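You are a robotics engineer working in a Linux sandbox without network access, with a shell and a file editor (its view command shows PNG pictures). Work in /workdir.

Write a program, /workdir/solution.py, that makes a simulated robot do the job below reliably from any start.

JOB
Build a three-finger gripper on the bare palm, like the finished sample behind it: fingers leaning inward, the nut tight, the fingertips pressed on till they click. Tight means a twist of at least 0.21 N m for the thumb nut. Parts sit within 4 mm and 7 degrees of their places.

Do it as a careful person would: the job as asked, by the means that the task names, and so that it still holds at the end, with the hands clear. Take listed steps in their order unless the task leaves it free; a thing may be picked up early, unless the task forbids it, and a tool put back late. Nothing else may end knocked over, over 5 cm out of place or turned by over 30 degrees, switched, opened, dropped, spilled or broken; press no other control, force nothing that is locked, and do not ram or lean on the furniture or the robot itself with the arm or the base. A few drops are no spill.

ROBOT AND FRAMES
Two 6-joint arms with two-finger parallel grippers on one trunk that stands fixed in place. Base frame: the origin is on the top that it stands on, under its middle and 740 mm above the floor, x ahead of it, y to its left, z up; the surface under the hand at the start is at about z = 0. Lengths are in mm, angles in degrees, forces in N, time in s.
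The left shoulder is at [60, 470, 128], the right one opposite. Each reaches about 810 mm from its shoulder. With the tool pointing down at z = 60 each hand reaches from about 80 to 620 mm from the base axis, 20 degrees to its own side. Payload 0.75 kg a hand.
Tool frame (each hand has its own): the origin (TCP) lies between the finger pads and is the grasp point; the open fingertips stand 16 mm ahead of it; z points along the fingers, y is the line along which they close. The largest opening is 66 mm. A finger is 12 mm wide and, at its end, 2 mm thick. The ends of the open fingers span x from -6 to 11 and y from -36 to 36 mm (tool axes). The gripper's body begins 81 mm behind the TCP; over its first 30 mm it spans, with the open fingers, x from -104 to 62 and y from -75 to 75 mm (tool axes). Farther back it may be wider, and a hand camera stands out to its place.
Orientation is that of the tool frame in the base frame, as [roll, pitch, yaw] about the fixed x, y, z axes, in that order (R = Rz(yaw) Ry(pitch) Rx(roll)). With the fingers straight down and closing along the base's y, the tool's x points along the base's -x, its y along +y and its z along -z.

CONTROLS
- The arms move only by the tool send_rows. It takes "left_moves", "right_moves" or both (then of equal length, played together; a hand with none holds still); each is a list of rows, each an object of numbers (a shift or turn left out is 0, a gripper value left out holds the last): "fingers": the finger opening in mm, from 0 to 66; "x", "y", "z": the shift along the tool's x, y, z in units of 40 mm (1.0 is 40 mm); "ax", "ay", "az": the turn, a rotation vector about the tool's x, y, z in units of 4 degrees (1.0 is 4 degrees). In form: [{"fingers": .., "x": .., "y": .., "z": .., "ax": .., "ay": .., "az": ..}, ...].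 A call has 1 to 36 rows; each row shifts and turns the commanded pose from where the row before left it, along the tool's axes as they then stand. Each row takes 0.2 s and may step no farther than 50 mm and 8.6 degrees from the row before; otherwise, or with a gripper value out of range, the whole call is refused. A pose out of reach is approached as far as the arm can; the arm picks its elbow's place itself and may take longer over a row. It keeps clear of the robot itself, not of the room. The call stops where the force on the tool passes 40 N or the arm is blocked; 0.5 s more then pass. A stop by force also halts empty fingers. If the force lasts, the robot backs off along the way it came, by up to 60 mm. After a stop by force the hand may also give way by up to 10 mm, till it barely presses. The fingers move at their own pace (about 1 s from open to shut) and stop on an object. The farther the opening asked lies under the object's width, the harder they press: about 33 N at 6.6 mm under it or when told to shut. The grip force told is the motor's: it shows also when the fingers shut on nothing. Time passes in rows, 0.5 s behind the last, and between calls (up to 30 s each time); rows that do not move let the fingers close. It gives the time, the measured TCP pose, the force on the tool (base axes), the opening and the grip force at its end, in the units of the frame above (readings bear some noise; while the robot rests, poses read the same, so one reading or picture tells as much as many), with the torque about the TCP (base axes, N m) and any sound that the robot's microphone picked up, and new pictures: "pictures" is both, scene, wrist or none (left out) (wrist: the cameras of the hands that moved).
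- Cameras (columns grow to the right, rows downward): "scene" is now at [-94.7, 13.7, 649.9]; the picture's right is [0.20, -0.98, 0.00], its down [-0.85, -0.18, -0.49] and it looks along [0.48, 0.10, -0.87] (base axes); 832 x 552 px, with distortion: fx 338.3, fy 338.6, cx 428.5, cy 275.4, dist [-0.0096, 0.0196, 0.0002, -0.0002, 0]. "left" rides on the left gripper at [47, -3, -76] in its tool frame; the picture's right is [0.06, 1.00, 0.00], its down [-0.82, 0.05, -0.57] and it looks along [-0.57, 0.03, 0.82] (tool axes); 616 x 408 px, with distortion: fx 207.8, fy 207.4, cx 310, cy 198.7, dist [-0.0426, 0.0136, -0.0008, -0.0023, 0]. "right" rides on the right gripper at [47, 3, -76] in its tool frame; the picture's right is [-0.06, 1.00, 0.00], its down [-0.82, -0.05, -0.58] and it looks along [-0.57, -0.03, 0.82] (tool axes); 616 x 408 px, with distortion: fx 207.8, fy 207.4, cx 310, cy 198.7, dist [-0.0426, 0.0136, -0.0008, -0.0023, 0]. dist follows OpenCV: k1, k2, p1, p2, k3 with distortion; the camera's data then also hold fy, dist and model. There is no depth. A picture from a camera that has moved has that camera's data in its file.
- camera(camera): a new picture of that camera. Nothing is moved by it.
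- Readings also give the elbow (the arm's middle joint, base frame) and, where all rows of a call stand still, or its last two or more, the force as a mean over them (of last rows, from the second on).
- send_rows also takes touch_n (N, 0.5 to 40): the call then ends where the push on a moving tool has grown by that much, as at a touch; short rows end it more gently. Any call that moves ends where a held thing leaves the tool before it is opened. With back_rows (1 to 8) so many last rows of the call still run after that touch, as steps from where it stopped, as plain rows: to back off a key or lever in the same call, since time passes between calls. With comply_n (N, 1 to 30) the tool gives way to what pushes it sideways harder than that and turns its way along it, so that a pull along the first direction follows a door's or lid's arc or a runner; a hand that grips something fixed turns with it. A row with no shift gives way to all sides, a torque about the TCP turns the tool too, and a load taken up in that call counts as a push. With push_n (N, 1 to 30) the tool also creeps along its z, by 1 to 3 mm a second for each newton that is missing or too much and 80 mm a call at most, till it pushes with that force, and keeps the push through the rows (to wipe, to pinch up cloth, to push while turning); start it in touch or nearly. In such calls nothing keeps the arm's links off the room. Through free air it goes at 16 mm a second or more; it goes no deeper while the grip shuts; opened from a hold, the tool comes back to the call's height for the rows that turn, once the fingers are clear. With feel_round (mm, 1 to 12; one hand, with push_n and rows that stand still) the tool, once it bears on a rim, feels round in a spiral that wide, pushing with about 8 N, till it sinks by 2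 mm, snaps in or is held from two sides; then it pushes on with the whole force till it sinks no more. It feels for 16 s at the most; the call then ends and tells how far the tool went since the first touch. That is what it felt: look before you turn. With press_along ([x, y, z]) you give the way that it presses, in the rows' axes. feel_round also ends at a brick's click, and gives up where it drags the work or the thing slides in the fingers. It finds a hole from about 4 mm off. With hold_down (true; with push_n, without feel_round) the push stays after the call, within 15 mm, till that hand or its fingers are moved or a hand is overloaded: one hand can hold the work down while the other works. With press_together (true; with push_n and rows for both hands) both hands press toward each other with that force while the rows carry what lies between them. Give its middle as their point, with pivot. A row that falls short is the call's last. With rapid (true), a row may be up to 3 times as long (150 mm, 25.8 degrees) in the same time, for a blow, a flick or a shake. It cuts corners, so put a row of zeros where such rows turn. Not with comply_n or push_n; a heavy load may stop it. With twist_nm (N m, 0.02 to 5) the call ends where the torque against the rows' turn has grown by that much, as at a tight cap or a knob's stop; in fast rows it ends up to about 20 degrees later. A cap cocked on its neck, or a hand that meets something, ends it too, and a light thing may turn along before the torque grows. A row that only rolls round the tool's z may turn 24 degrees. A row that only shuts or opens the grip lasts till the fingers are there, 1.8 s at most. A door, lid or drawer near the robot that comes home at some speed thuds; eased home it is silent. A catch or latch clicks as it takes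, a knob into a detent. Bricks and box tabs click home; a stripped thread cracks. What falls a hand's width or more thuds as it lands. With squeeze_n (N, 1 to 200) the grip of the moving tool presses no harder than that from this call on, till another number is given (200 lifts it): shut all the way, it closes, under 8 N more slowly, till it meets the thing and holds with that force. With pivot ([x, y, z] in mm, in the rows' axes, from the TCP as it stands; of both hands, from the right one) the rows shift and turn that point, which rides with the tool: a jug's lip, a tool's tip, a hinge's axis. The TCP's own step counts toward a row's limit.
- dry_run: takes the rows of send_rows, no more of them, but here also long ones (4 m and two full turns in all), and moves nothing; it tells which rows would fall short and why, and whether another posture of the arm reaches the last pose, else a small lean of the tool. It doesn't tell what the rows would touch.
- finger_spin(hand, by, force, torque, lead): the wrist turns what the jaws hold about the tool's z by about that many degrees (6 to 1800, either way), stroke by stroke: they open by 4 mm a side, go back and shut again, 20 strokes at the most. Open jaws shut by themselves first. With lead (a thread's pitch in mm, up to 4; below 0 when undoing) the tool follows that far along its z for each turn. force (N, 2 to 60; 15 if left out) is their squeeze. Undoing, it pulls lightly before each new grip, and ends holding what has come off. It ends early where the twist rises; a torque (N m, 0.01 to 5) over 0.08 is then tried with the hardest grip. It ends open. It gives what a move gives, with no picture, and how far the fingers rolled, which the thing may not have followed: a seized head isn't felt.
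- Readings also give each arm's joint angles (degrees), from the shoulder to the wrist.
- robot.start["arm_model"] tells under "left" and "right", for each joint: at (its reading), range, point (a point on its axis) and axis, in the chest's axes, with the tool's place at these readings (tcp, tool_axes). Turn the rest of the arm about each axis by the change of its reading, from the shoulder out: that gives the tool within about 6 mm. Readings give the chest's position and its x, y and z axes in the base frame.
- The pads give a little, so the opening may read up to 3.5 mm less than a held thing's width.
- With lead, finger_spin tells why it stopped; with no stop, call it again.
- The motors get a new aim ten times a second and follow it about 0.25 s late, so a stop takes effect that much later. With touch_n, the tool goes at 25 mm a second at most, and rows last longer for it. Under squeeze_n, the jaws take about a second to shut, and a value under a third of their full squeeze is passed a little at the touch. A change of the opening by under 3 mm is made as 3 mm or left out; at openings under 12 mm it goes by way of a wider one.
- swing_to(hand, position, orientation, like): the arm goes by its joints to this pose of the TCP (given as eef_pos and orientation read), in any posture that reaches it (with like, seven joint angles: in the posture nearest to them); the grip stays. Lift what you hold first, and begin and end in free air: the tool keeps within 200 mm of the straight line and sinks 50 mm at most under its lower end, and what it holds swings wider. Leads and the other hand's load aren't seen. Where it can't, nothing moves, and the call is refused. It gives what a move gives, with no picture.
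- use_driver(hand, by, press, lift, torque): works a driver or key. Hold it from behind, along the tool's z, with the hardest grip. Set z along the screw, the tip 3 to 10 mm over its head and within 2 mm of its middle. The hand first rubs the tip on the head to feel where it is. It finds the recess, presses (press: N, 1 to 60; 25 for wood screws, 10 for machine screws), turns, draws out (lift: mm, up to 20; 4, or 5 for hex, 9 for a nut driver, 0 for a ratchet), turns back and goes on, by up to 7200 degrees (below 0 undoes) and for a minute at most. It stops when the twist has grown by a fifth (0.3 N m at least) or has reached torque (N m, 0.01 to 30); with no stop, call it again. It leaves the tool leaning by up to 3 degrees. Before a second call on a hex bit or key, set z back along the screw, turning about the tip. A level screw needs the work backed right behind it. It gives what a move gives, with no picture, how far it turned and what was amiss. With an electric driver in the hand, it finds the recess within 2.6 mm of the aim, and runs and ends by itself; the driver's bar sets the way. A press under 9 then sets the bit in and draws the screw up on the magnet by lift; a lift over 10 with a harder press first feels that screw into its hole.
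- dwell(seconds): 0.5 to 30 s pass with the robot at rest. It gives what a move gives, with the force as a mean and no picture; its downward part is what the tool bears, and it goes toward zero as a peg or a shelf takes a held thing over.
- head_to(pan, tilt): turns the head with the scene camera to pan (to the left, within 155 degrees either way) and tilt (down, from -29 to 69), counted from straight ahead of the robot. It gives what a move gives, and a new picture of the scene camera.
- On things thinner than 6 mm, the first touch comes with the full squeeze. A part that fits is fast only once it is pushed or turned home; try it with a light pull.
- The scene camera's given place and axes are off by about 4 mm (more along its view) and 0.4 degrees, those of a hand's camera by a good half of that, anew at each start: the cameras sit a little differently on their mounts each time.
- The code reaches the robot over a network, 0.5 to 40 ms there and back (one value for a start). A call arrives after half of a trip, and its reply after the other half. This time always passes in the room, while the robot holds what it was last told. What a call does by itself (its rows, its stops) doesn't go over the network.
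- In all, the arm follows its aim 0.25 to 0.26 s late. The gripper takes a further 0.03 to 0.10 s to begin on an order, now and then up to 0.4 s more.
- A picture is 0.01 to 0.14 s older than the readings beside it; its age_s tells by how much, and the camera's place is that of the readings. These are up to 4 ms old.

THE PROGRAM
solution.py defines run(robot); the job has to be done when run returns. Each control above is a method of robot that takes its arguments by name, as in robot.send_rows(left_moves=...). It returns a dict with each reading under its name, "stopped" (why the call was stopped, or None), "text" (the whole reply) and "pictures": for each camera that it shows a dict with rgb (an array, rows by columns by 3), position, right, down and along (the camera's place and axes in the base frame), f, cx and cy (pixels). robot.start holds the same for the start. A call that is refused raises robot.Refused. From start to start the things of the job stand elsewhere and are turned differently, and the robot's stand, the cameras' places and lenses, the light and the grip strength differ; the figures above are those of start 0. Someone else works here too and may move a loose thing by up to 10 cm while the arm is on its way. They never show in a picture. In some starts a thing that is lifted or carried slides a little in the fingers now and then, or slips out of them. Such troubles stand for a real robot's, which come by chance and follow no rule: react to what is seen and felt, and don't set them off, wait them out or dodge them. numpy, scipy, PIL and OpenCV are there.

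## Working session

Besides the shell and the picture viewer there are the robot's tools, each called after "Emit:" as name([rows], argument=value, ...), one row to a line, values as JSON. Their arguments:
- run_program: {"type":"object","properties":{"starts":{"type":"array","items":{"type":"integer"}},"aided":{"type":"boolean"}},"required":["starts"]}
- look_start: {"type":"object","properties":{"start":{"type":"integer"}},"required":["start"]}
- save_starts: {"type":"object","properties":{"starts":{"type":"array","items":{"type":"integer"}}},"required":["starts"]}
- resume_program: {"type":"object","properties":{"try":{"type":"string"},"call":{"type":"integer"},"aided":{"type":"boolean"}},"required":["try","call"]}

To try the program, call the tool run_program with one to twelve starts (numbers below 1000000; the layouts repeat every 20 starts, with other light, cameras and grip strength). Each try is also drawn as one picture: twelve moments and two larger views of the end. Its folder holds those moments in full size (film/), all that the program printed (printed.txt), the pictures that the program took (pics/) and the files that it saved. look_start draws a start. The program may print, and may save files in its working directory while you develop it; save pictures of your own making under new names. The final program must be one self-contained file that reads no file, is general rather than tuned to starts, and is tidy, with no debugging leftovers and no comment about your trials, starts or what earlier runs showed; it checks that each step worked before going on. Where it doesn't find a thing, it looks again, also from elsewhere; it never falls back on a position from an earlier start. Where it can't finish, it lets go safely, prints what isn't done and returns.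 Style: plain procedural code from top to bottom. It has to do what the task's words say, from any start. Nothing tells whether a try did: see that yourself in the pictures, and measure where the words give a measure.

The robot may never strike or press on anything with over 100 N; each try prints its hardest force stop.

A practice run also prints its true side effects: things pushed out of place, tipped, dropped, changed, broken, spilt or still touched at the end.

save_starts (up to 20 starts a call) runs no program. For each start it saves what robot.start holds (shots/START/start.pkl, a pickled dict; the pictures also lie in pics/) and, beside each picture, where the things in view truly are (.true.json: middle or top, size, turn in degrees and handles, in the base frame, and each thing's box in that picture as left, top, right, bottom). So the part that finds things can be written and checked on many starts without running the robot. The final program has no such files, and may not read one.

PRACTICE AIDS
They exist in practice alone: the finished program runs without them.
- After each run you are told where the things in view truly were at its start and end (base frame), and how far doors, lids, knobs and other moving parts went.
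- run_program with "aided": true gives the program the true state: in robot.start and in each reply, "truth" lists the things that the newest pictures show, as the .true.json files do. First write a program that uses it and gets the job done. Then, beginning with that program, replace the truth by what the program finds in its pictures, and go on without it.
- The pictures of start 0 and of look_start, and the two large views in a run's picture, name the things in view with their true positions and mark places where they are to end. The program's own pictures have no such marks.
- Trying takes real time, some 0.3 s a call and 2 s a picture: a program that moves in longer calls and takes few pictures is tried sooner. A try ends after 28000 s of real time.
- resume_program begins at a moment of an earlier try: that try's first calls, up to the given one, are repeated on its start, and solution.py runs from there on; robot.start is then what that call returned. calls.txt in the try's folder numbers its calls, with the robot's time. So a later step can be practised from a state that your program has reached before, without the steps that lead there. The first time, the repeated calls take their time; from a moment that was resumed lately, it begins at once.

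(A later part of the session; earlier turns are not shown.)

```bash
cd /workdir && cat src/h_grasps* src/i_handle*
```

```text
# ---------------------------------------------------------------- choosing grasps

# Where the jaws can take each part: a frame in the part whose y is the closing line, the part's width there,
# how far the jaws' ends may reach past that line (best first), and how much worse that place is than the best.
GRIPS = {
    "knuckle": [(shift(z=28), 24.0, (8.5, 6), 0), (shift(z=28) @ turn("z", 90), 24.2, (8.5, 6), 0)],
    "finger": [(shift(-6, 0, 56), 18.0, (8.5, 5), 0),
               (shift(-5, 0, 50) @ turn("y", -10.3) @ turn("z", 90), 20.0, (8.5, 5), 1),
               (shift(z=23) @ turn("z", 90), 24.4, (5,), 6)],
    "plate": [(shift(z=15.5), 23.8, (6.5,), 0), (shift(z=2.7), 58.0, (6,), 6)],
    "nut": [(shift(z=10.5), 29.6, (7,), 0), (shift(z=8.5), 29.6, (3,), 3)],
    "tip": [(shift(z=14), 22.0, (8.5, 6), 0)],
}
STAND_OFF = 55


def grasps_of(kind):
    """The ways to hold a part: each with the tool's pose in the part's frame."""
    shape, grasps = SHAPES[kind], []
    for frame, width, depths, cost in GRIPS[kind]:
        for depth, pitch, flip in itertools.product(depths, range(-165 if shape.period else 0, 181, 15), (0, 180)):
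            pose = frame @ turn("y", pitch) @ DOWN @ turn("z", flip) @ shift(-3.3, 0, depth - 16.5)
            if gap([(HAND, pose)] + jaws_at(pose, width + 8), shape.skin) > 1:
                grasps.append(Record(number=len(grasps), pose=pose, width=width, pitch=pitch, cost=cost + (depths[0] - depth) / 2))
    return grasps


GRASPS = {kind: grasps_of(kind) for kind in GRIPS}


def strain(arm, grasp, pose, rise):
    """How awkward it is for the arm to hold a part at that pose and to lift it; infinite where it can't."""
    tool = pose @ grasp.pose
    if tool[2, 2] > -0.45 or abs(tool[2, 1]) > 0.3:
        return np.inf
    room = min(room_in_joints(arm, each) for each in (tool, shift(z=rise) @ tool, tool @ shift(z=-STAND_OFF)))
    if room < 6:
        return np.inf
    q, steps = joints(arm, tool), [to_step(inv(failed) @ tool) for failed in arm.failed]
    failures = sum(norm(step[:3]) < 20 and norm(step[3:]) < 25 for step in steps)
    cost = (angle_between(tool[:3, 2], -UP) / 28) ** 2 + (max(0, 32 - room) / 14) ** 2 + abs(q[3]) / 90 + abs(q[5]) / 150
    return cost + 4 * failures if failures < 2 else np.inf


def elbow_room(arm, grasp, pose, rise, cloud):
    tool = pose @ grasp.pose
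    stops = (tool, tool @ shift(z=-25), tool @ shift(z=-STAND_OFF), shift(z=rise) @ tool)
    return min(clearance(arm, joints(arm, each), grasp.width + 14, cloud) for each in stops)


def best_hold(arm, grasp, poses, rise, cloud):
    """Of several poses of a part, the best for this grasp, and its cost."""
    best = Record(cost=np.inf, pose=None)
    for cost, pose in sorted(((strain(arm, grasp, pose, rise), pose) for pose in poses), key=lambda pair: pair[0]):
        if cost >= best.cost:
            break
        room = elbow_room(arm, grasp, pose, rise, cloud)
        cost += max(0, 8 - room) / 4
        if room > 1.5 and cost < best.cost:
            best = Record(cost=cost, pose=pose)
    return best


def holds(cell, thing, poses, rise, among=None):
    """For each arm and grasp that can hold the thing in one of these poses: the best such pose and its cost."""
    found, cloud = {}, cloud_of(all_but(cell, [thing]))
    cloud = cloud[norm(cloud - poses[0][:3, 3], axis=1) < 330]
    for side, number in sorted(among or itertools.product(cell.arms, range(len(GRASPS[thing.kind])))):
        hold = best_hold(cell.arms[side], GRASPS[thing.kind][number], poses, rise, cloud)
        if hold.pose is not None:
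            found[side, number] = hold
    return found


def best_carry(thing, starts, ends, seat=None, extra=0.0):
    """The cheapest arm and grasp that serve at both ends."""
    grasps = GRASPS[thing.kind]
    return cheapest(Record(thing=thing, side=side, grasp=grasps[number], seat=seat, start=start.pose, end=ends[side, number].pose,
                           cost=start.cost + 1.5 * ends[side, number].cost + grasps[number].cost + extra)
                    for (side, number), start in starts.items() if (side, number) in ends)


def free_spots(cell, thing):
    """Places on the table between the arms with room round them, best first."""
    cloud = cloud_of(all_but(cell, [thing]))[:, :2]
    spots = []
    for x, y in itertools.product(range(120, 421, 20), range(-200, 201, 20)):
        room = norm(cloud - [x, y], axis=1).min() - thing.shape.radius
        far = max(norm(arm.shoulder[:2] - [x, y]) for arm in cell.arms.values())
        if room > 25:
            spots.append((far - 4 * min(room, 60), np.array([x, y])))
    chosen = []
    for _, spot in sorted(spots, key=lambda pair: pair[0]):
        if all(norm(spot - other) > 70 for other in chosen):
            chosen.append(spot)
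    return chosen[:4]


def cheapest(carries):
    return min(carries, key=lambda carry: carry.cost, default=Record(cost=np.inf))


def starts_of(cell, thing):
    """The holds in which the thing can be taken, or the one in which it is held."""
    for side, arm in cell.arms.items():
        if arm.held is thing:
            return {(side, arm.grasp.number): Record(cost=0.0, pose=thing.pose)}
    return holds(cell, thing, alike(thing.kind, thing.pose), 35)


def ends_at(cell, thing, seat):
    return holds(cell, thing, alike(seat.kind, seat_pose(seat)), seat.entry + 25)


def plan(cell, things, seats):
    """The best next carry: one of the things to one of the seats, else to a place where it can be taken better.

    Such a place is a free spot of the table or, for a finger that lies, a slot of the holder.
    """
    starts = [(thing, starts_of(cell, thing)) for thing in things]
    ends = [(seat, ends_at(cell, things[0], seat)) for seat in seats]
    best = cheapest(best_carry(thing, start, end, seat) for thing, start in starts for seat, end in ends)
    if best.cost > 9 and things[0].kind == "finger":
        slots = [(seat, ends_at(cell, things[0], seat)) for seat in open_slots(cell) if things[0].on is None]
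        best = cheapest([best, *moves_between_seats(cell, starts, ends),
                         *(best_carry(thing, start, end, seat, 8) for thing, start in starts for seat, end in slots)])
        ends += [(seat, {key: Record(cost=hold.cost + 5, pose=hold.pose) for key, hold in end.items()}) for seat, end in slots]
    for thing, start in starts:
        if best.cost > 8.5 and start:
            best = detour(cell, thing, start, [end for _, end in ends], best)
    if best.cost == np.inf:
        best = cheapest(carry for thing, start in starts for carry in tumbles(cell, thing, start, thing.pose[2, 2] + 0.4))
    return best


def moves_between_seats(cell, starts, ends):
    """A finger can move on from a seat that is easier to fill."""
    for finger in () if held_parts(cell) else mounted(cell, "finger"):
        here = starts_of(cell, finger)
        refill = cheapest(best_carry(thing, start, here) for thing, start in starts).cost
        yield from (best_carry(finger, here, end, seat, refill + 3) for seat, end in ends)


def detour(cell, thing, start, ends, best):
    """A carry to a place on the table from which the thing can go on, if that beats the best so far."""
    useful = set().union(*ends)
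    for spot, rest in itertools.product(free_spots(cell, thing), thing.shape.rests[thing.kind == "finger":]):
        for yaw in range(0, 360, 45) if thing.shape.period or abs(rest[2, 2]) < 0.99 else [0]:
            poses = alike(thing.kind, shift(*spot) @ turn("z", yaw) @ rest)
            there = holds(cell, thing, poses, 35, start)
            if useful and best_carry(thing, start, there).cost + 3 < best.cost:
                between = holds(cell, thing, poses, 35, useful)
                onward = cheapest(best_carry(thing, between, end) for end in ends).cost
                best = cheapest([best, best_carry(thing, start, there, None, onward + 3)])
            if best.cost < 8.5:
                return best
    return best


def tumbles(cell, thing, start, upright):
    """Carries that end just over the table, steady or not, with the thing's z pointing up by at least that much."""
    cloud, spots = cloud_of(all_but(cell, [thing])), free_spots(cell, thing)[:2]
    for (side, number), lean in itertools.product(start, range(-60, 61, 15)):
        grasp, tool = GRASPS[thing.kind][number], turn("y", lean) @ DOWN
        pose = tool @ inv(grasp.pose)
        foot = lowest([(thing.shape, pose)])
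        lift = max(-foot, 6 - lowest([(HAND, tool), *jaws_at(tool, grasp.width)]))
        if pose[2, 2] >= upright and lift + foot < 40:
            poses = [shift(*spot, lift) @ turn("z", yaw) @ pose for spot in spots for yaw in range(0, 360, 45)]
            end = best_hold(cell.arms[side], grasp, poses, 35, cloud)
            yield best_carry(thing, start, {(side, number): end}, None, 40 * (1 - pose[2, 2]) + (lift + foot) / 3)


# ---------------------------------------------------------------- taking and putting down

PADS = np.array([3.3, 0.0, 8.0])
JAW_END = np.array([3.3, 0.0, 16.5])
# How far and toward which side the hand may lean when it pushes a part along.
LEANS = [(0, 0), *itertools.product((22, 44), range(0, 360, 45))]
# How the hand may lean outward and sideways, and roll, for a look at a part.
VIEWPOINTS = [(20, 0, 0), (-5, 0, 0), (45, 0, 0), (20, 25, 0), (20, -25, 0), (10, 20, 80), (10, -20, -80)]


def shows(thing, fit):
    return fit.share + 0.4 * min(1, fit.cover / FILL[thing.kind]) > 0.78


def refute(cell, thing):
    cell.refuted[thing.kind].append(middle_of(thing))
    forget(cell, thing)
    raise Trouble(f"the {thing.kind} is not where it was seen")


def fit_hosted(cell, view, thing):
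    """Fits a part that stands in the holder or in a seat, after its host."""
    if thing.on.kind != "holder":
        return track(cell, view, thing, (4, 4, 3, 3, 3, 4), 10)
    fit = track(cell, view, thing.on, (12, 12, 3, 1, 1, 4), 22, range(-8, 9, 4))
    if shows(thing.on, fit):
        shift_all(cell, thing.on, fit.change)
    return track(cell, view, thing, (2, 2, 1, 2, 2, 3), 3)


def first_look(cell, arm, thing):
    """Finds a part from near by. One that may have fallen is tried in all the ways and places that it can lie."""
    view, fallen = wrist_view(arm), has_fallen(thing)
    both = Record(**{**vars(view), "earlier": thing.views[-3:] if fallen else []})
    if thing.on:
        fit = fit_hosted(cell, view, thing)
    else:
        yaws = (-20, -10, 0, 10, 20) if fallen or thing.shape.period else (0,)
        free = fallen and (thing.examined or not on_table(thing))
        fit = track(cell, both, thing, (6, 6, 5, 4, 4, 8) if free else (12, 12, 0.2, 0.7, 0.7, 8), 25, yaws)
        if thing.kind in LOOK_ALIKES:
            fit = fit_alike(both, thing.kind, fit.pose, all_but(cell, [thing]), free)
    if fallen or fit.share < (0.45 if thing.on else 0.6):
        for other in search(both, thing.kind, without(cell.things, [thing]), 1, tops_for(cell, thing.kind)):
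            better = other.share + other.support > fit.share + fit.support + 0.05 * (not fallen) or not shows(thing, fit)
            if better and other.share > 0.55 and norm((other.pose - thing.pose)[:2, 3]) < 150:
                fit, thing.on = other, None
    if not shows(thing, fit):
        refute(cell, thing)
    thing.pose, thing.examined = fit.pose, True
    thing.views.append(view)


def approach(cell, carry):
    """Brings the open hand before the part and looks at it. Says whether the planned grasp still serves."""
    arm, thing, grasp = cell.arms[carry.side], carry.thing, carry.grasp
    thing.pose = carry.start
    set_jaws(arm, grasp.width + 20)
    travel(cell, arm, thing.pose @ grasp.pose @ shift(z=-STAND_OFF))
    first_look(cell, arm, thing)
    thing.pose = min(alike(thing.kind, thing.pose), key=lambda pose: norm(to_step(inv(carry.start) @ pose)[3:]))
    change = to_step(inv(carry.start) @ thing.pose)
    return (norm(change[:3]) < 30 and norm(change[3:]) < 30 and room_in_joints(arm, thing.pose @ grasp.pose) > 3
            and elbow_room(arm, grasp, thing.pose, 35, cloud_of(all_but(cell, [thing]))) > 0)


def pick(cell, carry):
    arm, thing, grasp = cell.arms[carry.side], carry.thing, carry.grasp
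    arm.failed.append(thing.pose @ grasp.pose)
    thing.views.clear()
    move_straight(arm, thing.pose @ grasp.pose @ shift(z=-26))
    fit = track(cell, wrist_view(arm), thing, (2, 2, 2, 1.5, 1.5, 2) if has_fallen(thing) else (2, 2, 0.3, 0.7, 0.7, 2), 5)
    if not shows(thing, fit):
        refute(cell, thing)
    thing.pose = fit.pose
    move_straight(arm, thing.pose @ grasp.pose @ shift(z=-11))
    nudge(arm, thing.pose @ grasp.pose @ shift(z=-5), PADS)
    nudge(arm, thing.pose @ grasp.pose, PADS)
    settle(arm, thing.pose @ grasp.pose, PADS, along=2.5, tries=2)
    if norm(miss_of(arm, thing.pose @ grasp.pose, PADS)[:3]) > 8:
        raise Trouble(f"the {arm.side} hand does not get to the {thing.kind}")
    tool = tool_pose(arm)
    set_jaws(arm, 0)
    if not grasp.width - 6 < arm.opening < grasp.width + 3:
        opening = arm.opening
        set_jaws(arm, grasp.width + 20)
        move_straight(arm, tool @ shift(z=-STAND_OFF))
        raise Trouble(f"the jaws shut to {opening:.0f} mm on the {thing.kind}")
    arm.held, arm.grasp, arm.grip, arm.mishaps = thing, grasp, squared(inv(tool) @ thing.pose, grasp), 0
    thing.on = None
    arm.failed.pop()
    move_straight(arm, shift(z=35) @ tool, 6)
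    see_grip(arm, wrist_view(arm))


def squared(grip, grasp):
    """The pose of a part in the hand once the jaws have centred it and turned it square to them."""
    slip = to_step(grip @ grasp.pose)
    return from_step(slip * [1, 0, 1, 0, 1, 0]) @ inv(grasp.pose)


def see_grip(arm, view):
    """Corrects where the held part is in the hand, and hides it from further use of the picture."""
    thing, tool = arm.held, tool_pose(arm)
    pads, ray = tool @ shift(*PADS), arm.mount[:3, 2] * [1, 0, 1]
    fit = best_fit(view, [[(thing.shape, tool @ arm.grip)]], [], (1, 0.5, 1, 0.7, 2, 0.7), 3, tool)
    if fit.share < 0.7:
        guesses = [[(thing.shape, pads @ shift(*depth * ray) @ turn("y", pitch) @ inv(pads) @ tool @ arm.grip)]
                   for pitch in range(-24, 25, 6) for depth in (0, -8, 8)]
        slipped = best_fit(view, guesses, [], (4, 0.5, 4, 0.7, 5, 0.7), 24, tool, keep=7)
        fit = slipped if slipped.share > fit.share + 0.07 else fit
    if fit.share < 0.35:
        raise Trouble(f"the {thing.kind} does not show in the hand")
    arm.grip, thing.pose = inv(tool) @ fit.pose, fit.pose
    view.hand.append((thing.shape, thing.pose))


def let_go(arm):
    """Opens the jaws a little and draws them straight back."""
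    thing = arm.held
    thing.pose = tool_pose(arm) @ arm.grip
    set_jaws(arm, arm.grasp.width + 14)
    arm.held = None
    move_straight(arm, tool_pose(arm) @ shift(z=-35), 8)
    return thing


def put_down(cell, arm, pose):
    travel(cell, arm, shift(z=25) @ pose @ inv(arm.grip))
    with contextlib.suppress(Trouble):
        see_grip(arm, wrist_view(arm))
    middle = place(arm.grip, arm.held.shape.middle)
    settle(arm, shift(z=6) @ pose @ inv(arm.grip), middle, across=3, along=2, tries=3)
    settle(arm, shift(z=-1) @ pose @ inv(arm.grip), middle, across=3, along=1.8, tries=2)
    thing = let_go(arm)
    thing.pose, thing.examined = at_rest(thing.kind, shift(*(thing.pose - pose)[:2, 3]) @ pose), False


def lay_down(cell, arm):
    """Puts what the hand holds on a free spot of the table."""
    carry = cheapest(tumbles(cell, arm.held, starts_of(cell, arm.held), -1))
    if carry.cost == np.inf:
        raise Trouble(f"there is no place for the {arm.held.kind}")
    put_down(cell, arm, carry.end)


def examine(cell, thing):
    """Looks at a part from where the least of it is hidden and, if it isn't round, its profile shows."""
    points, others = place(thing.pose, thing.shape.skin), all_but(cell, [thing])

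    def merit(arm, goal):
        eye = (goal @ arm.mount)[:3, 3]
        ray = middle_of(thing) - eye
        covered = np.mean(np.any([hidden(points, eye, *body, -2) for body in others], axis=0))
        return 0.6 * bool(thing.shape.period) * abs(ray @ thing.pose[:3, 1]) / norm(ray) - covered - norm(ray) / 600

    ways = [(arm, viewpoint(cell, arm, middle_of(thing), outward, sideways, roll))
            for arm in cell.arms.values() for outward, sideways, roll in VIEWPOINTS]
    ways = [(arm, goal) for arm, goal in ways if goal is not None]
    if not ways:
        forget(cell, thing)
        raise Trouble(f"the {thing.kind} is out of reach")
    arm, goal = max(ways, key=lambda way: merit(*way))
    clear_for(cell, arm)
    set_jaws(arm, 66)
    travel(cell, arm, goal)
    first_look(cell, arm, thing)


def shoves(cell, thing):
    """The ways to push a part along with shut jaws, each as the tool's poses, with its cost."""
    cloud = cloud_of(all_but(cell, [thing]))
    cloud = cloud[norm(cloud - middle_of(thing), axis=1) < 330]
    own, middle = place(thing.pose, thing.shape.skin), middle_of(thing)
    for way in range(0, 360, 30):
        ahead = turn("z", way)[:3, 0]
        rooms = [gap(moved(bodies_of([thing]), shift(*length * ahead + 4 * UP)), cloud) for length in (0, 15, 30, 45, 60)]
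        if min(rooms[1:]) < min(rooms[0], 3) - 2:
            continue
        start = middle - ahead * (((middle - own) @ ahead).max() + 14)
        start[2] = max(own[:, 2].min() + 8, middle[2] - 3)
        end = (middle + 60 * ahead)[:2]
        merit = (norm(cloud[:, :2] - end, axis=1) - cloud[:, 2] / 4).min(initial=60) - max(0, norm(end - [280, 0]) - 200) / 4
        for arm, (lean, side), roll in itertools.product(cell.arms.values(), LEANS, range(0, 360, 90)):
            tool = shift(*start) @ turn("z", side) @ turn("y", lean) @ turn("z", way - side + roll) @ DOWN @ shift(*-JAW_END)
            poses = [tool @ shift(z=-45)] + [shift(*length * ahead) @ tool for length in (0, 25, 50, 70)]
            if min(room_in_joints(arm, pose) for pose in poses) > 12:
                yield Record(arm=arm, poses=poses, cost=lean / 5 - merit, cloud=cloud)


def shove(cell, thing):
    """Pushes a part that no grasp can take toward free room."""
    for way in sorted(shoves(cell, thing), key=lambda way: way.cost):
        arm, own = way.arm, place(thing.pose, thing.shape.skin)
        if (all(clearance(arm, joints(arm, pose), 0, way.cloud) > 3 for pose in way.poses)
                and all(clearance(arm, joints(arm, pose), 0, own) > 2 for pose in way.poses[:2])):
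            clear_for(cell, arm)
            set_jaws(arm, 0)
            travel(cell, arm, way.poses[0])
            forget(cell, thing)
            settle(arm, way.poses[1], JAW_END, across=3, tries=2)
            move_straight(arm, way.poses[-1], 8)
            move_straight(arm, way.poses[-1] @ shift(z=-45), 8)
            raise Trouble(f"the {thing.kind} had to be pushed clear")
    raise Trouble(f"no grasp brings the {thing.kind} to its place")
```

```bash
cd /workdir && cat src/j_mount* src/k_job*
```

```text
# ---------------------------------------------------------------- mounting

def see_host(cell, view, host):
    """Corrects the pose of what stands on the table under the host, and of the host on it."""
    root = host
    while root.on:
        root = root.on
    fit = track(cell, view, root, (3, 3, 2, 1, 1, 2), 5)
    for reach, yaws in ((8, range(-9, 10, 3)), (40, range(-32, 33, 4))):
        if fit.share < 0.65:
            fit = max(fit, track(cell, view, root, (reach, reach, 2, 1, 1, 3), reach, yaws), key=lambda fit: fit.share)
    if fit.share < 0.45:
        raise Trouble(f"the {root.kind} is not where it was seen")
    shift_all(cell, root, fit.change)
    fit = fit_edges(view, bodies_of([host]), all_but(cell, [host]), shift(*middle_of(host)), (0.7, 0.7, 0.5, 0.4, 0.4, 1))
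    if fit.share > 0.5:
        shift_all(cell, host, fit.change)


def over_seat(carry, height):
    """The tool's pose that holds the part in line with its seat, that high over it."""
    return shift(*carry.aside, height) @ seat_pose(carry.seat) @ carry.spin @ inv(carry.arm.grip)


def offset_from_seat(carry):
    return (tool_pose(carry.arm) @ carry.arm.grip - seat_pose(carry.seat))[:3, 3]


def see_both(cell, carry):
    view = wrist_view(carry.arm)
    see_grip(carry.arm, view)
    see_host(cell, view, carry.seat.host)


def lower(carry, height):
    nudge(carry.arm, over_seat(carry, height), carry.arm.grip[:3, 3])
    return offset_from_seat(carry)[2]


def line_up(cell, carry, aside):
    """Brings the held part down to just over its seat in steady steps, which the joints follow best."""
    arm, entry = carry.arm, carry.seat.entry
    carry.aside = aside
    if offset_from_seat(carry)[2] < entry + 20:
        move_straight(arm, shift(z=entry + 26 - offset_from_seat(carry)[2]) @ tool_pose(arm), 8)
    see_both(cell, carry)
    move_straight(arm, over_seat(carry, entry + 26))
    move_straight(arm, over_seat(carry, entry + 17))
    for _ in range(3):
        if offset_from_seat(carry)[2] > entry + 10:
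            lower(carry, max(entry + 7, offset_from_seat(carry)[2] - 6))
    see_both(cell, carry)
    lower(carry, entry + 3)
    if norm(offset_from_seat(carry)[:2] - aside) > 0.8:
        lower(carry, min(offset_from_seat(carry)[2], entry + 3) - 1)


def enter(cell, carry, depth):
    """Lowers the held part that far into or onto its seat.

    On the rim it is shifted under a light push; if that fails, it is lifted and lined up anew, at last a little aside.
    The height at which it met the rim tells how far the camera misjudges its distance.
    """
    arm, entry, misjudged = carry.arm, carry.seat.entry, np.zeros(2)
    for aside in ((0, 0), (0, 0), (0, 0), (1, 0), (-0.5, 0.9), (-0.5, -0.9)):
        line_up(cell, carry, misjudged + aside)
        free, touches = min(arm.force[2], 3), 0
        for _ in range(8):
            push = arm.force[2] - free
            touches += push > 4
            if push > 14 or touches > 3:
                break
            if lower(carry, offset_from_seat(carry)[2] - np.clip(4.5 - 0.7 * push, -1, 4.5)) < entry - depth:
                return
        ray = tool_pose(arm)[:3, :3] @ (arm.grip[:3, 3] - arm.mount[:3, 3])
        misjudged = 0.7 * np.clip(offset_from_seat(carry)[2] - entry, -3, 3) * ray[:2] / min(ray[2], -0.6 * norm(ray))
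    raise Trouble(f"the {carry.seat.kind} does not go in")


def sink(carry):
    """Lowers a part that has entered till it bears on its seat."""
    for _ in range(10):
        height = lower(carry, max(offset_from_seat(carry)[2] - 6, -4))
        if height < 0 or carry.arm.force[2] > (6 if height < 2 else 14):
            break


def press_on(cell, carry):
    """Pushes the held tip onto its peg till it clicks. Only while it has missed the peg may it be lifted again."""
    arm = carry.arm
    for aside in ((0, 0), (0, 0), (1.5, 0), (-0.8, 1.3), (-0.8, -1.3)):
        line_up(cell, carry, np.array(aside))
        arm.clicked = False
        for _ in range(16):
            height = lower(carry, offset_from_seat(carry)[2] - 4)
            if arm.clicked or height < -6 or arm.force[2] > (18 if height > 7 else 30):
                break
        carry.thing.fast = arm.clicked
        if not arm.clicked and height < 7:
            see_both(cell, carry)
        if arm.clicked or height < 7 and norm(offset_from_seat(carry)[:2]) < 3.5 and arm.held.pose[2, 2] > 0.98:
            return
    raise Trouble("the tip does not go onto its peg")


def fit_seat(cell, view, thing, seat):
    """Looks for the part in its seat, else at any height over it; says whether it shows there and whether it sits in it."""
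    for heights in ([0], range(0, int(seat.entry) + 1, 3)):
        guesses = [[(thing.shape, seat_pose(seat) @ shift(z=height))] for height in heights]
        fit = best_fit(view, guesses, all_but(cell, [thing]), (0.5, 0.5, 1.5, 1, 1, 2), 3, keep=4)
        fit.off = to_step(inv(seat_pose(seat)) @ fit.pose)
        inside = silhouette(view, [(thing.shape, fit.pose)]) > silhouette(view, view.hand, 1)
        fit.cover = view.colours[thing.shape.colour][inside].sum() / (inside.sum() + 30)
        fit.shows = fit.share > 0.42 and fit.cover > 0.25 and norm(fit.off[:2]) < 4
        fit.sits = fit.shows and (thing.kind in ("nut", "tip") or fit.off[2] < 4.5 and norm(fit.off[3:5]) < 5)
        if fit.sits and fit.share > 0.68:
            break
    return fit


def take_as_seated(thing, seat, fit):
    thing.pose, thing.on = seat_pose(seat) @ from_step(fit.off * [0.5, 0.5, 0, 0, 0, 0.5]), seat.host


def check_seated(cell, arm, thing, seat):
    """Makes sure from a picture that the part sits in its seat; only then does it count as mounted."""
    view = wrist_view(arm)
    see_host(cell, view, seat.host)
    fit = fit_seat(cell, view, thing, seat)
    if not fit.sits:
        forget(cell, thing)
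        raise Trouble(f"the {thing.kind} does not sit in its seat")
    take_as_seated(thing, seat, fit)


def mount(cell, carry):
    arm, seat = cell.arms[carry.side], carry.seat
    carry.arm, carry.spin, carry.aside = arm, inv(seat_pose(seat)) @ carry.end, np.zeros(2)
    travel(cell, arm, over_seat(carry, seat.entry + 26))
    if seat.kind == "tip":
        press_on(cell, carry)
    elif seat.kind == "nut":
        enter(cell, carry, 4)
    else:
        enter(cell, carry, 5)
        sink(carry)
    check_seated(cell, arm, let_go(arm), seat)


def press_home(cell, tip):
    """Pushes with shut jaws on a tip that sits on its peg but has not clicked."""
    here = starts_of(cell, tip)
    carry = best_carry(tip, here, here)
    if carry.cost == np.inf:
        raise Trouble("no hand reaches the tip")
    arm = cell.arms[carry.side]

    def over_tip(height):
        goal = carry.start @ carry.grasp.pose
        return shift(*place(tip.pose, (0, 0, 27 + height)) - place(goal, JAW_END)) @ goal

    clear_for(cell, arm)
    set_jaws(arm, 30)
    travel(cell, arm, over_tip(40))
    see_host(cell, wrist_view(arm), tip.on)
    set_jaws(arm, 0)
    move_straight(arm, over_tip(26))
    move_straight(arm, over_tip(16))
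    arm.clicked = False
    for _ in range(16):
        height = (tool_pose(arm) - over_tip(0))[2, 3]
        tip.fast = arm.clicked or arm.force[2] > 28
        if tip.fast or height < -8:
            break
        nudge(arm, over_tip(height - 4), JAW_END)
    move_straight(arm, over_tip(40), 8)
    if not tip.fast:
        forget(cell, tip)
        raise Trouble("the tip is not on its peg")


# ---------------------------------------------------------------- the nut

PITCH = 1.25
SWEEP = 140
TIGHT = 0.21
# The wrist's own friction adds about this much to a reading of its twist.
WRIST_DRAG = 0.04
# The TCP's height over the nut's foot at which only the jaws' flat ends hold it. Deeper in, it works its way out.
NUT_REACH = 21.5
# Told to shoulder and elbow, this bears down on the nut with some newtons, which keeps the palm from turning along.
BEAR_DOWN = np.array([0, 1.5, 0.65, 0, 0, 0])


def over_stud(cell, arm, height):
    """The tool's pose, pointing down, with its last joint at zero, that high over the nut's seat."""
    spot = place(cell.palm.pose, (0, 0, PALM_TOP + 22 + height))
    return shift(*spot) @ turn("z", heading(spot - arm.shoulder)) @ DOWN


def see_nut(cell, arm, nut):
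    """How high over its seat the nut is on the stud."""
    view, seat = wrist_view(arm), shift(z=PALM_TOP + 22)
    see_host(cell, view, cell.palm)
    guesses = [[(nut.shape, cell.palm.pose @ seat @ shift(z=height))] for height in range(0, 16, 3)]
    fit = best_fit(view, guesses, all_but(cell, [nut]), (0.3, 0.3, 2, 0.5, 0.5, 1), 2)
    if fit.share < 0.4 or fit.cover < 0.5:
        forget(cell, nut)
        raise Trouble("the nut is not on the stud")
    height = (fit.pose - cell.palm.pose @ seat)[2, 3]
    nut.pose = cell.palm.pose @ seat @ shift(z=height)
    return height


def centre_on_nut(cell, arm, height):
    """Sets the open jaws round the nut, with the wrist's last axis on the stud's and no joint about to slip."""
    for over in (25, 14):
        move_straight(arm, over_stud(cell, arm, height + NUT_REACH + over))
    for over in (7, 1):
        nudge(arm, over_stud(cell, arm, height + NUT_REACH + over), np.zeros(3))
    settle(arm, over_stud(cell, arm, height + NUT_REACH), across=1.0, along=2.5, tries=2)
    shift_command(arm, -arm.slack)


def centred(cell, arm, height):
    miss = miss_of(arm, over_stud(cell, arm, height + NUT_REACH), np.zeros(3))
    return norm(miss[:2]) < 3 and abs(miss[2]) < 4.5


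def is_tight(twists):
    """Judged by the three highest twists felt, with some to spare unless many tries have got no more."""
    snug = sorted(twist for twist in twists if twist > 0.1)
    return len(snug) > 2 and np.mean(snug[-3:]) > TIGHT + (0.05 if len(snug) < 20 else 0.01)


def stroke(cell, arm, height, twists):
    """Turns the nut on by one sweep of the wrist, in short steps near the plate, and notes the twists felt."""
    roll(arm, -SWEEP - arm.q[5])
    set_jaws(arm, 0)
    if not 24 < arm.opening < 32:
        raise Trouble(f"the jaws shut to {arm.opening:.0f} mm on the nut")
    shift_command(arm, BEAR_DOWN)
    for _ in range(30):
        if is_tight(twists) or arm.q[5] > SWEEP - 10 or not centred(cell, arm, height):
            break
        snug = twists[-1] > 0.07 or max(twists) > 0.15
        roll(arm, 4 if snug else min(20 if height < 3 else 70, SWEEP - arm.q[5]))
        twists.append(arm.twist - WRIST_DRAG)
    shift_command(arm, -BEAR_DOWN)
    set_jaws(arm, 42)


def tighten(cell, nut):
    """Runs the nut down its thread and tightens it."""
    arm = min(cell.arms.values(), key=lambda arm: norm(arm.shoulder - nut.pose[:3, 3]))
    clear_for(cell, arm)
    set_jaws(arm, 42)
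    travel(cell, arm, over_stud(cell, arm, 56))
    height, twists = see_nut(cell, arm, nut), [0.0]
    for _ in range(14):
        centre_on_nut(cell, arm, height)
        for _ in range(3):
            if not is_tight(twists) and centred(cell, arm, height):
                stroke(cell, arm, height, twists)
                height = max(0, height - PITCH * SWEEP / 180)
        roll(arm, -arm.q[5])
        move_straight(arm, over_stud(cell, arm, 56), 8)
        height = see_nut(cell, arm, nut)
        twists = twists if height < 3 else [0.0]
        nut.fast = is_tight(twists)
        if nut.fast:
            return
    raise Trouble("the nut does not get tight")


# ---------------------------------------------------------------- the job

MOST_STEPS = 70
MOST_TROUBLES = 20


def make_cell(robot):
    cell = Record(robot=robot, arms={side: make_arm(robot, side) for side in ("left", "right")}, scene_error=np.eye(4))
    cell.things = [make_thing("mast", np.eye(4))] + [make_thing("base", shift(*arm.shoulder[:2])) for arm in cell.arms.values()]
    cell.palm, cell.calibrated, cell.refuted = None, False, {kind: [] for kind in WANTED}
    return cell


def carry_one(cell, kind):
    """Mounts one part of that kind, or brings one nearer to being mounted. Fingers that lie need the most room and go first."""
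    things = held_parts(cell) or [thing for thing in loose(cell, kind) if kind == "finger" and not thing.on] or loose(cell, kind)
    if not things:
        raise Trouble(f"no loose {kind} is in sight")
    for thing in without(things, held_parts(cell)):
        if has_fallen(thing) and not thing.examined:
            examine(cell, thing)
            return
    carry = plan(cell, things, open_seats(cell, things[0].kind))
    if carry.cost == np.inf:
        if held_parts(cell):
            raise Trouble(f"the {things[0].kind} can't go on as it is held")
        (shove if things[0].examined else examine)(cell, things[0])
        return
    arm = cell.arms[carry.side]
    clear_for(cell, arm)
    if not arm.held:
        if not approach(cell, carry):
            return
        pick(cell, carry)
    if carry.seat:
        mount(cell, carry)
    else:
        put_down(cell, arm, carry.end)


def next_step(cell):
    """Does the first thing that is not yet done. Returns False when there is none."""
    for kind in ORDER:
        for thing in mounted(cell, kind):
            if kind in ("nut", "tip") and not thing.fast and not held_parts(cell):
                (tighten if kind == "nut" else press_home)(cell, thing)
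                return True
        if open_seats(cell, kind):
            carry_one(cell, kind)
            return True
    return False


def inspect(cell):
    """Looks the gripper over with a hand's camera: what sits in its seats, what is gone, what lies loose on the palm."""
    arm = min(cell.arms.values(), key=lambda arm: norm(arm.shoulder - cell.palm.pose[:3, 3]) + 1000 * bool(arm.held))
    clear_for(cell, arm)
    set_jaws(arm, 66)
    views, lost = [], missing(cell, "finger") or missing(cell, "tip")
    unseen = [(SHAPES["sample"], cell.palm.pose @ shift(z=-40))] if lost and mounted(cell, "nut") else []
    for outward, sideways, roll in ((10, 0, 0), (-10, 0, -90), (0, 0, 110)):
        goal = viewpoint(cell, arm, place(cell.palm.pose, PALM_TOP * UP), outward, sideways, roll, unseen)
        if goal is not None:
            travel(cell, arm, goal, unseen)
            views.append(wrist_view(arm))
            see_host(cell, views[-1], cell.palm)
            views[-1].palm = cell.palm.pose
    for view in views:
        change = cell.palm.pose @ inv(view.palm)
        view.pose, view.back, view.hand = change @ view.pose, view.back @ inv(change), moved(view.hand, change)
    for kind in ORDER if views else ():
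        for thing in mounted(cell, kind):
            seat = Record(host=thing.on, offset=inv(thing.on.pose) @ thing.pose, entry=12)
            bare = len(with_load(cell, thing)) == 1 and not (kind in ("knuckle", "plate") and mounted(cell, "nut"))
            if bare and not (kind == "nut" and thing.fast) and not any(fit_seat(cell, view, thing, seat).sits for view in views):
                forget(cell, thing)
        for seat in open_seats(cell, kind) if missing(cell, kind) else ():
            thing = make_thing(kind, None)
            fit = max((fit_seat(cell, view, thing, seat) for view in views), key=lambda fit: fit.shows + fit.share)
            if fit.shows and fit.share > 0.55 and missing(cell, kind):
                cell.things.append(thing)
                thing.pose = fit.pose
                if fit.sits:
                    take_as_seated(thing, seat, fit)
        for view in views:
            fits = search(view, kind, cell.things, missing(cell, kind), tops_for(cell, kind)) if missing(cell, kind) else []
            cell.things += [make_thing(kind, fit.pose, views=[view]) for fit in fits if fit.share > 0.5]
    park(cell, arm)


def back_off(cell):
    """Gets both hands away from the work; what is still held stays held."""
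    for arm in cell.arms.values():
        play(arm, [{}])
        if arm.held and abs(arm.opening - arm.grasp.width) > 6:
            forget(cell, arm.held)
            arm.held = None
        if not arm.held and 4 < arm.opening < 38:
            set_jaws(arm, arm.opening + 10)
        if tool_pose(arm)[2, 3] < 230:
            move_joints(arm, [raised(arm, arm.q + arm.bias, 45)], 8)


def take_stock(cell):
    """Finds out where everything is, at the start and after a trouble."""
    back_off(cell)
    survey(cell)
    if not cell.calibrated:
        calibrate(cell)
    for arm in cell.arms.values():
        arm.mishaps += 1
        if arm.held and arm.mishaps > 1:
            lay_down(cell, arm)
            park(cell, arm)
    if any(missing(cell, kind) for kind in ORDER):
        inspect(cell)
        look_around(cell)
    for kind in WANTED:
        if missing(cell, kind):
            cell.refuted[kind].clear()


def build(cell):
    """Works through the job, taking stock anew after each trouble."""
    troubles, upset = 0, True
    for _ in range(MOST_STEPS):
        try:
            if upset:
                take_stock(cell)
                upset = False
            if not next_step(cell):
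                inspect(cell)
                if not next_step(cell):
                    return
        except (Trouble, cell.robot.Refused) as trouble:
            print("Trouble:", trouble)
            troubles, upset = troubles + 1, True
            if troubles > MOST_TROUBLES:
                return


def stand_clear(cell):
    """Puts on the table what is still held and takes both hands away."""
    for _ in range(3):
        try:
            back_off(cell)
            for arm in sorted(cell.arms.values(), key=lambda arm: bool(arm.held)):
                if arm.held:
                    lay_down(cell, arm)
                park(cell, arm)
            return
        except (Trouble, cell.robot.Refused) as trouble:
            print("Trouble:", trouble)


def report(cell):
    undone = []
    for kind in ORDER:
        done = [thing for thing in mounted(cell, kind) if thing.fast or kind not in ("nut", "tip")] if cell.palm else []
        if len(done) < WANTED[kind]:
            undone.append(f"{kind} ({len(done)} of {WANTED[kind]} done)")
    print("Not done: " + ", ".join(undone) if undone else "The gripper is built.")


def run(robot):
    cell = make_cell(robot)
    build(cell)
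    stand_clear(cell)
    report(cell)
```

```bash
cd /workdir && cat dev/x_trace.py dev/show.sh dev/ed.py | head -150; ls runs/025_start179 | head; grep -o "out of reach.\{0,200\}" -r runs/02[45]_start*/calls.txt runs/02[45]_start*/printed.txt | cut -c1-300 | head -20
```

```text
# ================= development tracer (not part of the final program)
import pickle, time, os, sys
np.set_printoptions(suppress=True, precision=2, linewidth=220)
_T = Record(out=None, n=0, depth=0, cell=None, pics=0, last=None, truth=[], keys=0, t0=time.time())
def log(*a):
    if _T.out is None: _T.out = open("out.txt", "w")
    print("%3d" % _T.n + " " * _T.depth, *[round(float(x), 2) if isinstance(x, (float, np.floating)) else x for x in a], file=_T.out, flush=True)
class Spy:
    def __init__(self, robot): self._r = robot; self.start = robot.start; self.Refused = robot.Refused
    def __getattr__(self, name):
        f = getattr(self._r, name)
        def call(**k):
            _T.n += 1
            if _T.n > 1250 or time.time() - _T.t0 > 2500: log("WATCHDOG"); raise SystemExit("watchdog")
            r = f(**k); _T.last = r
            if r.get("pictures"): print(_T.n, file=open("picmap.txt", "a"))
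            if r.get("pictures") and r.get("truth"): _T.truth = r["truth"]["things"] if isinstance(r["truth"], dict) else r["truth"]
            if "heard" in r["text"] and not _T.keys: _T.keys = 1; log("keys", [(a, b) for a, b in r.items() if "heard" in a or "sound" in a])
            notes = [l for l in r["text"].split("\n") if l and not any(l.startswith(p) for p in ("left_", "right_", "clock", "chest", "head pan", "truth")) and "picture" not in l.lower()[:12]]
            notes = [l for l in notes if any(w in l.lower() for w in ("click", "thud", "crack", "sound", "heard", "stop", "slip", "left the", "felt", "roll", "twist", "short"))]
            notes = [l for l in notes if "stops so far" not in l]
            if notes: log("   >>", name, {a: b for a, b in k.items() if "moves" not in a}, " | ".join(notes)[:500])
            return r
        return call
_KIND = {'gripper palm': 'palm', 'clamp plate': 'plate', 'knuckle': 'knuckle', 'gripper finger': 'finger', 'thumb nut': 'nut', 'rubber fingertip': 'tip', 'finger holder': 'holder'}
_MID = {'palm': (0, 0, 48), 'plate': (0, 0, 11), 'knuckle': (-8, 0, 19), 'finger': (-3.5, 0, 49), 'nut': (0, 0, 7.5), 'tip': (0, 0, 13.5), 'holder': (0, 0, 12)}
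def true_of(thing):
    m = place(thing.pose, _MID[thing.kind])
    c = [t for t in _T.truth if _KIND.get(t["name"]) == thing.kind]
    return min(c, key=lambda t: norm(np.array(t["centre"]) - m)) if c else None
def err_of(thing):
    t = true_of(thing)
    return place(thing.pose, _MID[thing.kind]) - t["centre"] if t else np.full(3, np.nan)
def _snap(view, groups, others, name):
    U = [project(view, visible_edges(view, b, others)[:, :3]) for b in groups]
    A = np.vstack(U + [project(view, place(b[0][1], b[0][0].corners)) for b in groups])
    x0, y0 = np.clip(A.min(0) - 20, 0, view.size - 40).astype(int); x1, y1 = np.clip(A.max(0) + 20, 40, view.size).astype(int)
    x1, y1 = max(x1, x0 + 40), max(y1, y0 + 40)
    s = 480 / max(x1 - x0, y1 - y0)
    im = cv2.resize((255 * (view.rgb[y0:y1, x0:x1, ::-1] / 255.) ** 0.75).astype(np.uint8), None, fx=s, fy=s, interpolation=cv2.INTER_CUBIC)
    for u, col in zip(U, itertools.cycle([(0, 0, 255), (0, 255, 255)])):
        for p in u: cv2.circle(im, tuple(np.round(((p - [x0, y0] + 0.5) * s - 0.5) * 8).astype(int)), 7, col, -1, cv2.LINE_AA, 3)
    cv2.putText(im, "%d %s" % (_T.n, name), (4, 16), 0, 0.5, (255, 255, 255), 1)
    _T.pics += 1
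    cv2.imwrite("f%03d_%03d_%s.jpg" % (_T.n, _T.pics, name), im)
def _wrap(name, after=None, before=None, quiet=False):
    f = globals()[name]
    def g(*a, **k):
        pre = before(*a, **k) if before else None
        if not quiet: _T.depth += 1
        try:
            r = f(*a, **k)
        except Trouble as e:
            if not getattr(e, "seen", 0): log("TROUBLE in", name, ":", e); e.seen = 1
            raise
        finally:
            if not quiet: _T.depth -= 1
        if after: after(r, pre, *a, **k)
        return r
    globals()[name] = g
def _state(cell):
    arms = {s: {k: v for k, v in vars(a).items() if k not in ("robot", "held", "grasp")} for s, a in cell.arms.items()}
    idx = lambda t: next((i for i, o in enumerate(cell.things) if o is t), None)
    for s, a in cell.arms.items():
        arms[s]["held"] = idx(a.held); arms[s]["grasp"] = a.grasp
    return dict(n=_T.n, arms=arms, things=[(t.kind, t.pose, idx(t.on)) for t in cell.things], fast=[t.fast for t in cell.things], scene_error=cell.scene_error,
                extra={k: v for k, v in vars(cell).items() if k not in ("robot", "arms", "things", "palm", "scene_error")})
def checkpoint(cell): pickle.dump(_state(cell), open("state%03d.pkl" % _T.n, "wb"))
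def restore(robot, st):
    cell = Record(robot=robot, scene_error=st["scene_error"], **st["extra"]); _T.n = st["n"]
    cell.things = [make_thing(k, p) for k, p, _ in st["things"]]
    for t, (_, _, on) in zip(cell.things, st["things"]): t.on = None if on is None else cell.things[on]
    cell.arms = {s: Record(robot=robot, **a) for s, a in st["arms"].items()}
    for a in cell.arms.values(): a.held = None if a.held is None else cell.things[a.held]
    for t, f in zip(cell.things, st["fast"]): t.fast = f
    cell.palm = of_kind(cell, "palm")[0]; _T.cell = cell
    return cell
def _tr(r, pre, cell, view, thing, doubt, reach, yaws=(0,)):
    if view.size[0] > 700 and r.share > 0.5: return
    log("track", thing.kind, "share %.2f amt %.0f cover %.2f" % (r.share, r.amount, r.cover), np.r_[(r.pose - thing.pose)[:3, 3], to_step(r.change)[3:]])
    g = with_load(cell, thing); _snap(view, [moved(bodies_of(g), r.change)], all_but(cell, g), thing.kind)
_wrap("track", _tr, quiet=True)
def _sg(r, pre, arm, view):
    v = Record(**{**vars(view), "hand": view.hand[:2]}); b = [(arm.held.shape, arm.held.pose)]
    f = fit_edges(v, b, [], arm.held.pose, [1e-3] * 6, reaches=(1.5,))
    log("grip", "share %.2f amt %.0f" % (f.share, f.amount), "change", to_step(arm.grip @ inv(pre))[[0, 2, 4]], "vs plan", to_step(arm.grip @ arm.grasp.pose), "open", arm.opening); _snap(v, [b], [], "grip")
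_wrap("see_grip", _sg, lambda arm, view: arm.grip, quiet=True)
def _sb(r, pre, cell, carry):
    if _T.truth:
        R = tool_pose(carry.arm)[:3, :3].T
        log("relerr", carry.seat.kind, R @ (err_of(carry.arm.held) - err_of(carry.seat.host)), "host", R @ err_of(carry.seat.host))
_wrap("see_both", _sb, quiet=True)
_wrap("see_nut", lambda r, pre, cell, arm, nut: log("nut height", r, "palm", cell.palm.pose[:2, 3], heading(cell.palm.pose[:2, 0]), true_of(nut) and true_of(nut)["centre"]), quiet=True)
_wrap("roll", lambda r, pre, arm, d: log("roll", round(d), "twist", "%.3f" % arm.twist, "q6", arm.q[5], "open", arm.opening, "F", arm.force, "off", (tool_pose(arm) - over_stud(_T.cell, arm, 0))[:3, 3]), quiet=True)
_wrap("calibrate_mount", lambda r, pre, arm, view: log("mount", *r), quiet=True)
_wrap("make_cell", lambda r, pre, robot: setattr(_T, "cell", r), quiet=True)
_wrap("stroke", lambda r, pre, cell, arm, h, tw: log("STROKE", h, "TIGHT" if is_tight(tw) else ""))
def _nd(r, pre, arm, goal, point): sys._getframe(2).f_code.co_name == "lower" or log("nudge", pre, "->", miss_of(arm, goal, point), "F", arm.force)
_wrap("nudge", _nd, lambda arm, goal, point: miss_of(arm, goal, point)[:3], quiet=True)
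_wrap("solve_biases", lambda r, pre, cell, *a: log("misfit", r, np.r_[cell.arms["left"].bias, cell.arms["right"].bias]), quiet=True)
def _pl(r, pre, cell, things, seats):
    if r.cost == np.inf: return log("TROUBLE in plan : nothing")
    log("plan", r.thing.kind, r.side, "pitch", r.grasp.pitch, "w", r.grasp.width, "cost", r.cost, "from", r.start[:3, 3], "to", r.end[:3, 3], "seat" if r.seat else "RELAY", "tilt %.0f>%.0f" % (angle_between(r.start[:3, 2], UP), angle_between(r.end[:3, 2], UP)), "%.1fs" % (time.process_time() - pre), "real %.0fs" % (time.time() - _T.t0))
_wrap("plan", _pl, lambda cell, *a: (checkpoint(cell), time.process_time())[1])
def _sv(r, pre, cell): log("survey", "; ".join("%s%s %.0f %.0f %.0f/%.0f" % (t.kind, "*" if t.on else "", *t.pose[:2, 3], heading(t.pose[:2, 0]), angle_between(t.pose[:3, 2], UP)) for t in cell.things[3:]))
_wrap("survey", _sv)
def _fs(r, pre, cell, view, thing, seat):
    log("seatfit", thing.kind, "share %.2f cover %.2f" % (r.share, r.cover), r.off, r.sits); _snap(view, [[(thing.shape, r.pose)]], all_but(cell, [thing]), "seat")
_wrap("fit_seat", _fs, quiet=True)
def _cs(r, pre, cell, arm, thing, seat): log("SEATED", thing.kind, true_of(thing) and (true_of(thing)["centre"], true_of(thing)["tilt"]))
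_wrap("check_seated", _cs)
_wrap("lower", lambda r, pre, carry, h: log("lower", round(h, 1), "at", offset_from_seat(carry), "rot", miss_of(carry.arm, over_seat(carry, 0), np.zeros(3))[3:], "F", carry.arm.force), quiet=True)
for _n in ("pick", "mount", "put_down", "calibrate", "line_up", "let_go", "tighten", "press_home", "back_off", "inspect", "look_around", "examine", "shove"):
    if _n in globals(): _wrap(_n, before=(lambda n: lambda *a, **k: log(n))(_n))
_wrap("travel", quiet=True)
def _fl(r, pre, cell, arm, thing):
    v = _T.view; f = fit_edges(v, bodies_of([thing]), all_but(cell, [thing]), thing.pose, [1e-3] * 6, reaches=(1.5,))
    log("first", thing.kind, "share %.2f" % f.share, middle_of(thing).round(), "tilt %.0f" % angle_between(thing.pose[:3, 2], UP))
    if not thing.on and thing.pose[2, 2] < 0.95 or pre[2, 2] < 0.95: _snap(v, [bodies_of([thing])], all_but(cell, [thing]), "first")
_wrap("first_look", _fl, lambda cell, arm, thing: thing.pose, quiet=True)
_wrap("wrist_view", lambda r, pre, *a, **k: setattr(_T, "view", r), quiet=True)
_wrap("approach", lambda r, pre, *a: r or log("TROUBLE in approach : replan"))
_SENDS = []
def _sd(r, pre, arm, aims, **o):
    _SENDS.append(dict(n=_T.n, side=arm.side, q0=pre[0], a0=pre[1], aims=[joints(arm, a) for a in aims], q1=arm.q, F=arm.force, held=arm.held and arm.held.kind, o=o))
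_wrap("send", _sd, lambda arm, aims, **o: (arm.q, joints(arm, arm.aim)), quiet=True)
_run = run
def run(robot):
    try: _run(Spy(robot))
    finally: pickle.dump(_SENDS, open("sends.pkl", "wb")); log("END real %.0fs" % (time.time() - _T.t0), "clock", _T.last and _T.last.get("clock"))
#!/bin/bash
# show.sh run from to
awk -v a=$2 -v b=$3 '$1>=a && $1<=b' /workdir/runs/${1/_/_start}/out.txt | grep -v "stops so far.*N$" | grep -Ev "${4:-nudge|track palm}" | sed -E 's/survey stand[^;]*; sample[^;]*;/survey/; s/ +/ /g; s/\[ /[/g' | cut -c1-${5:-200}
def sub(f,a,b,n=1):
    f='/workdir/'+f; s=open(f).read(); assert s.count(a)>=1,(f,a); open(f,'w').write(s.replace(a,b) if n==0 else s.replace(a,b,n))
def between(f,a,b,new):
    f='/workdir/'+f; s=open(f).read(); i=s.index(a); j=s.index(b,i) if b else len(s); open(f,'w').write(s[:i]+new+s[j:])
calls.txt
f008_001_palm.jpg
f010_002_palm.jpg
f012_003_palm.jpg
f014_004_palm.jpg
f016_005_palm.jpg
f020_006_palm.jpg
f022_007_palm.jpg
f024_008_palm.jpg
f026_009_palm.jpg
```

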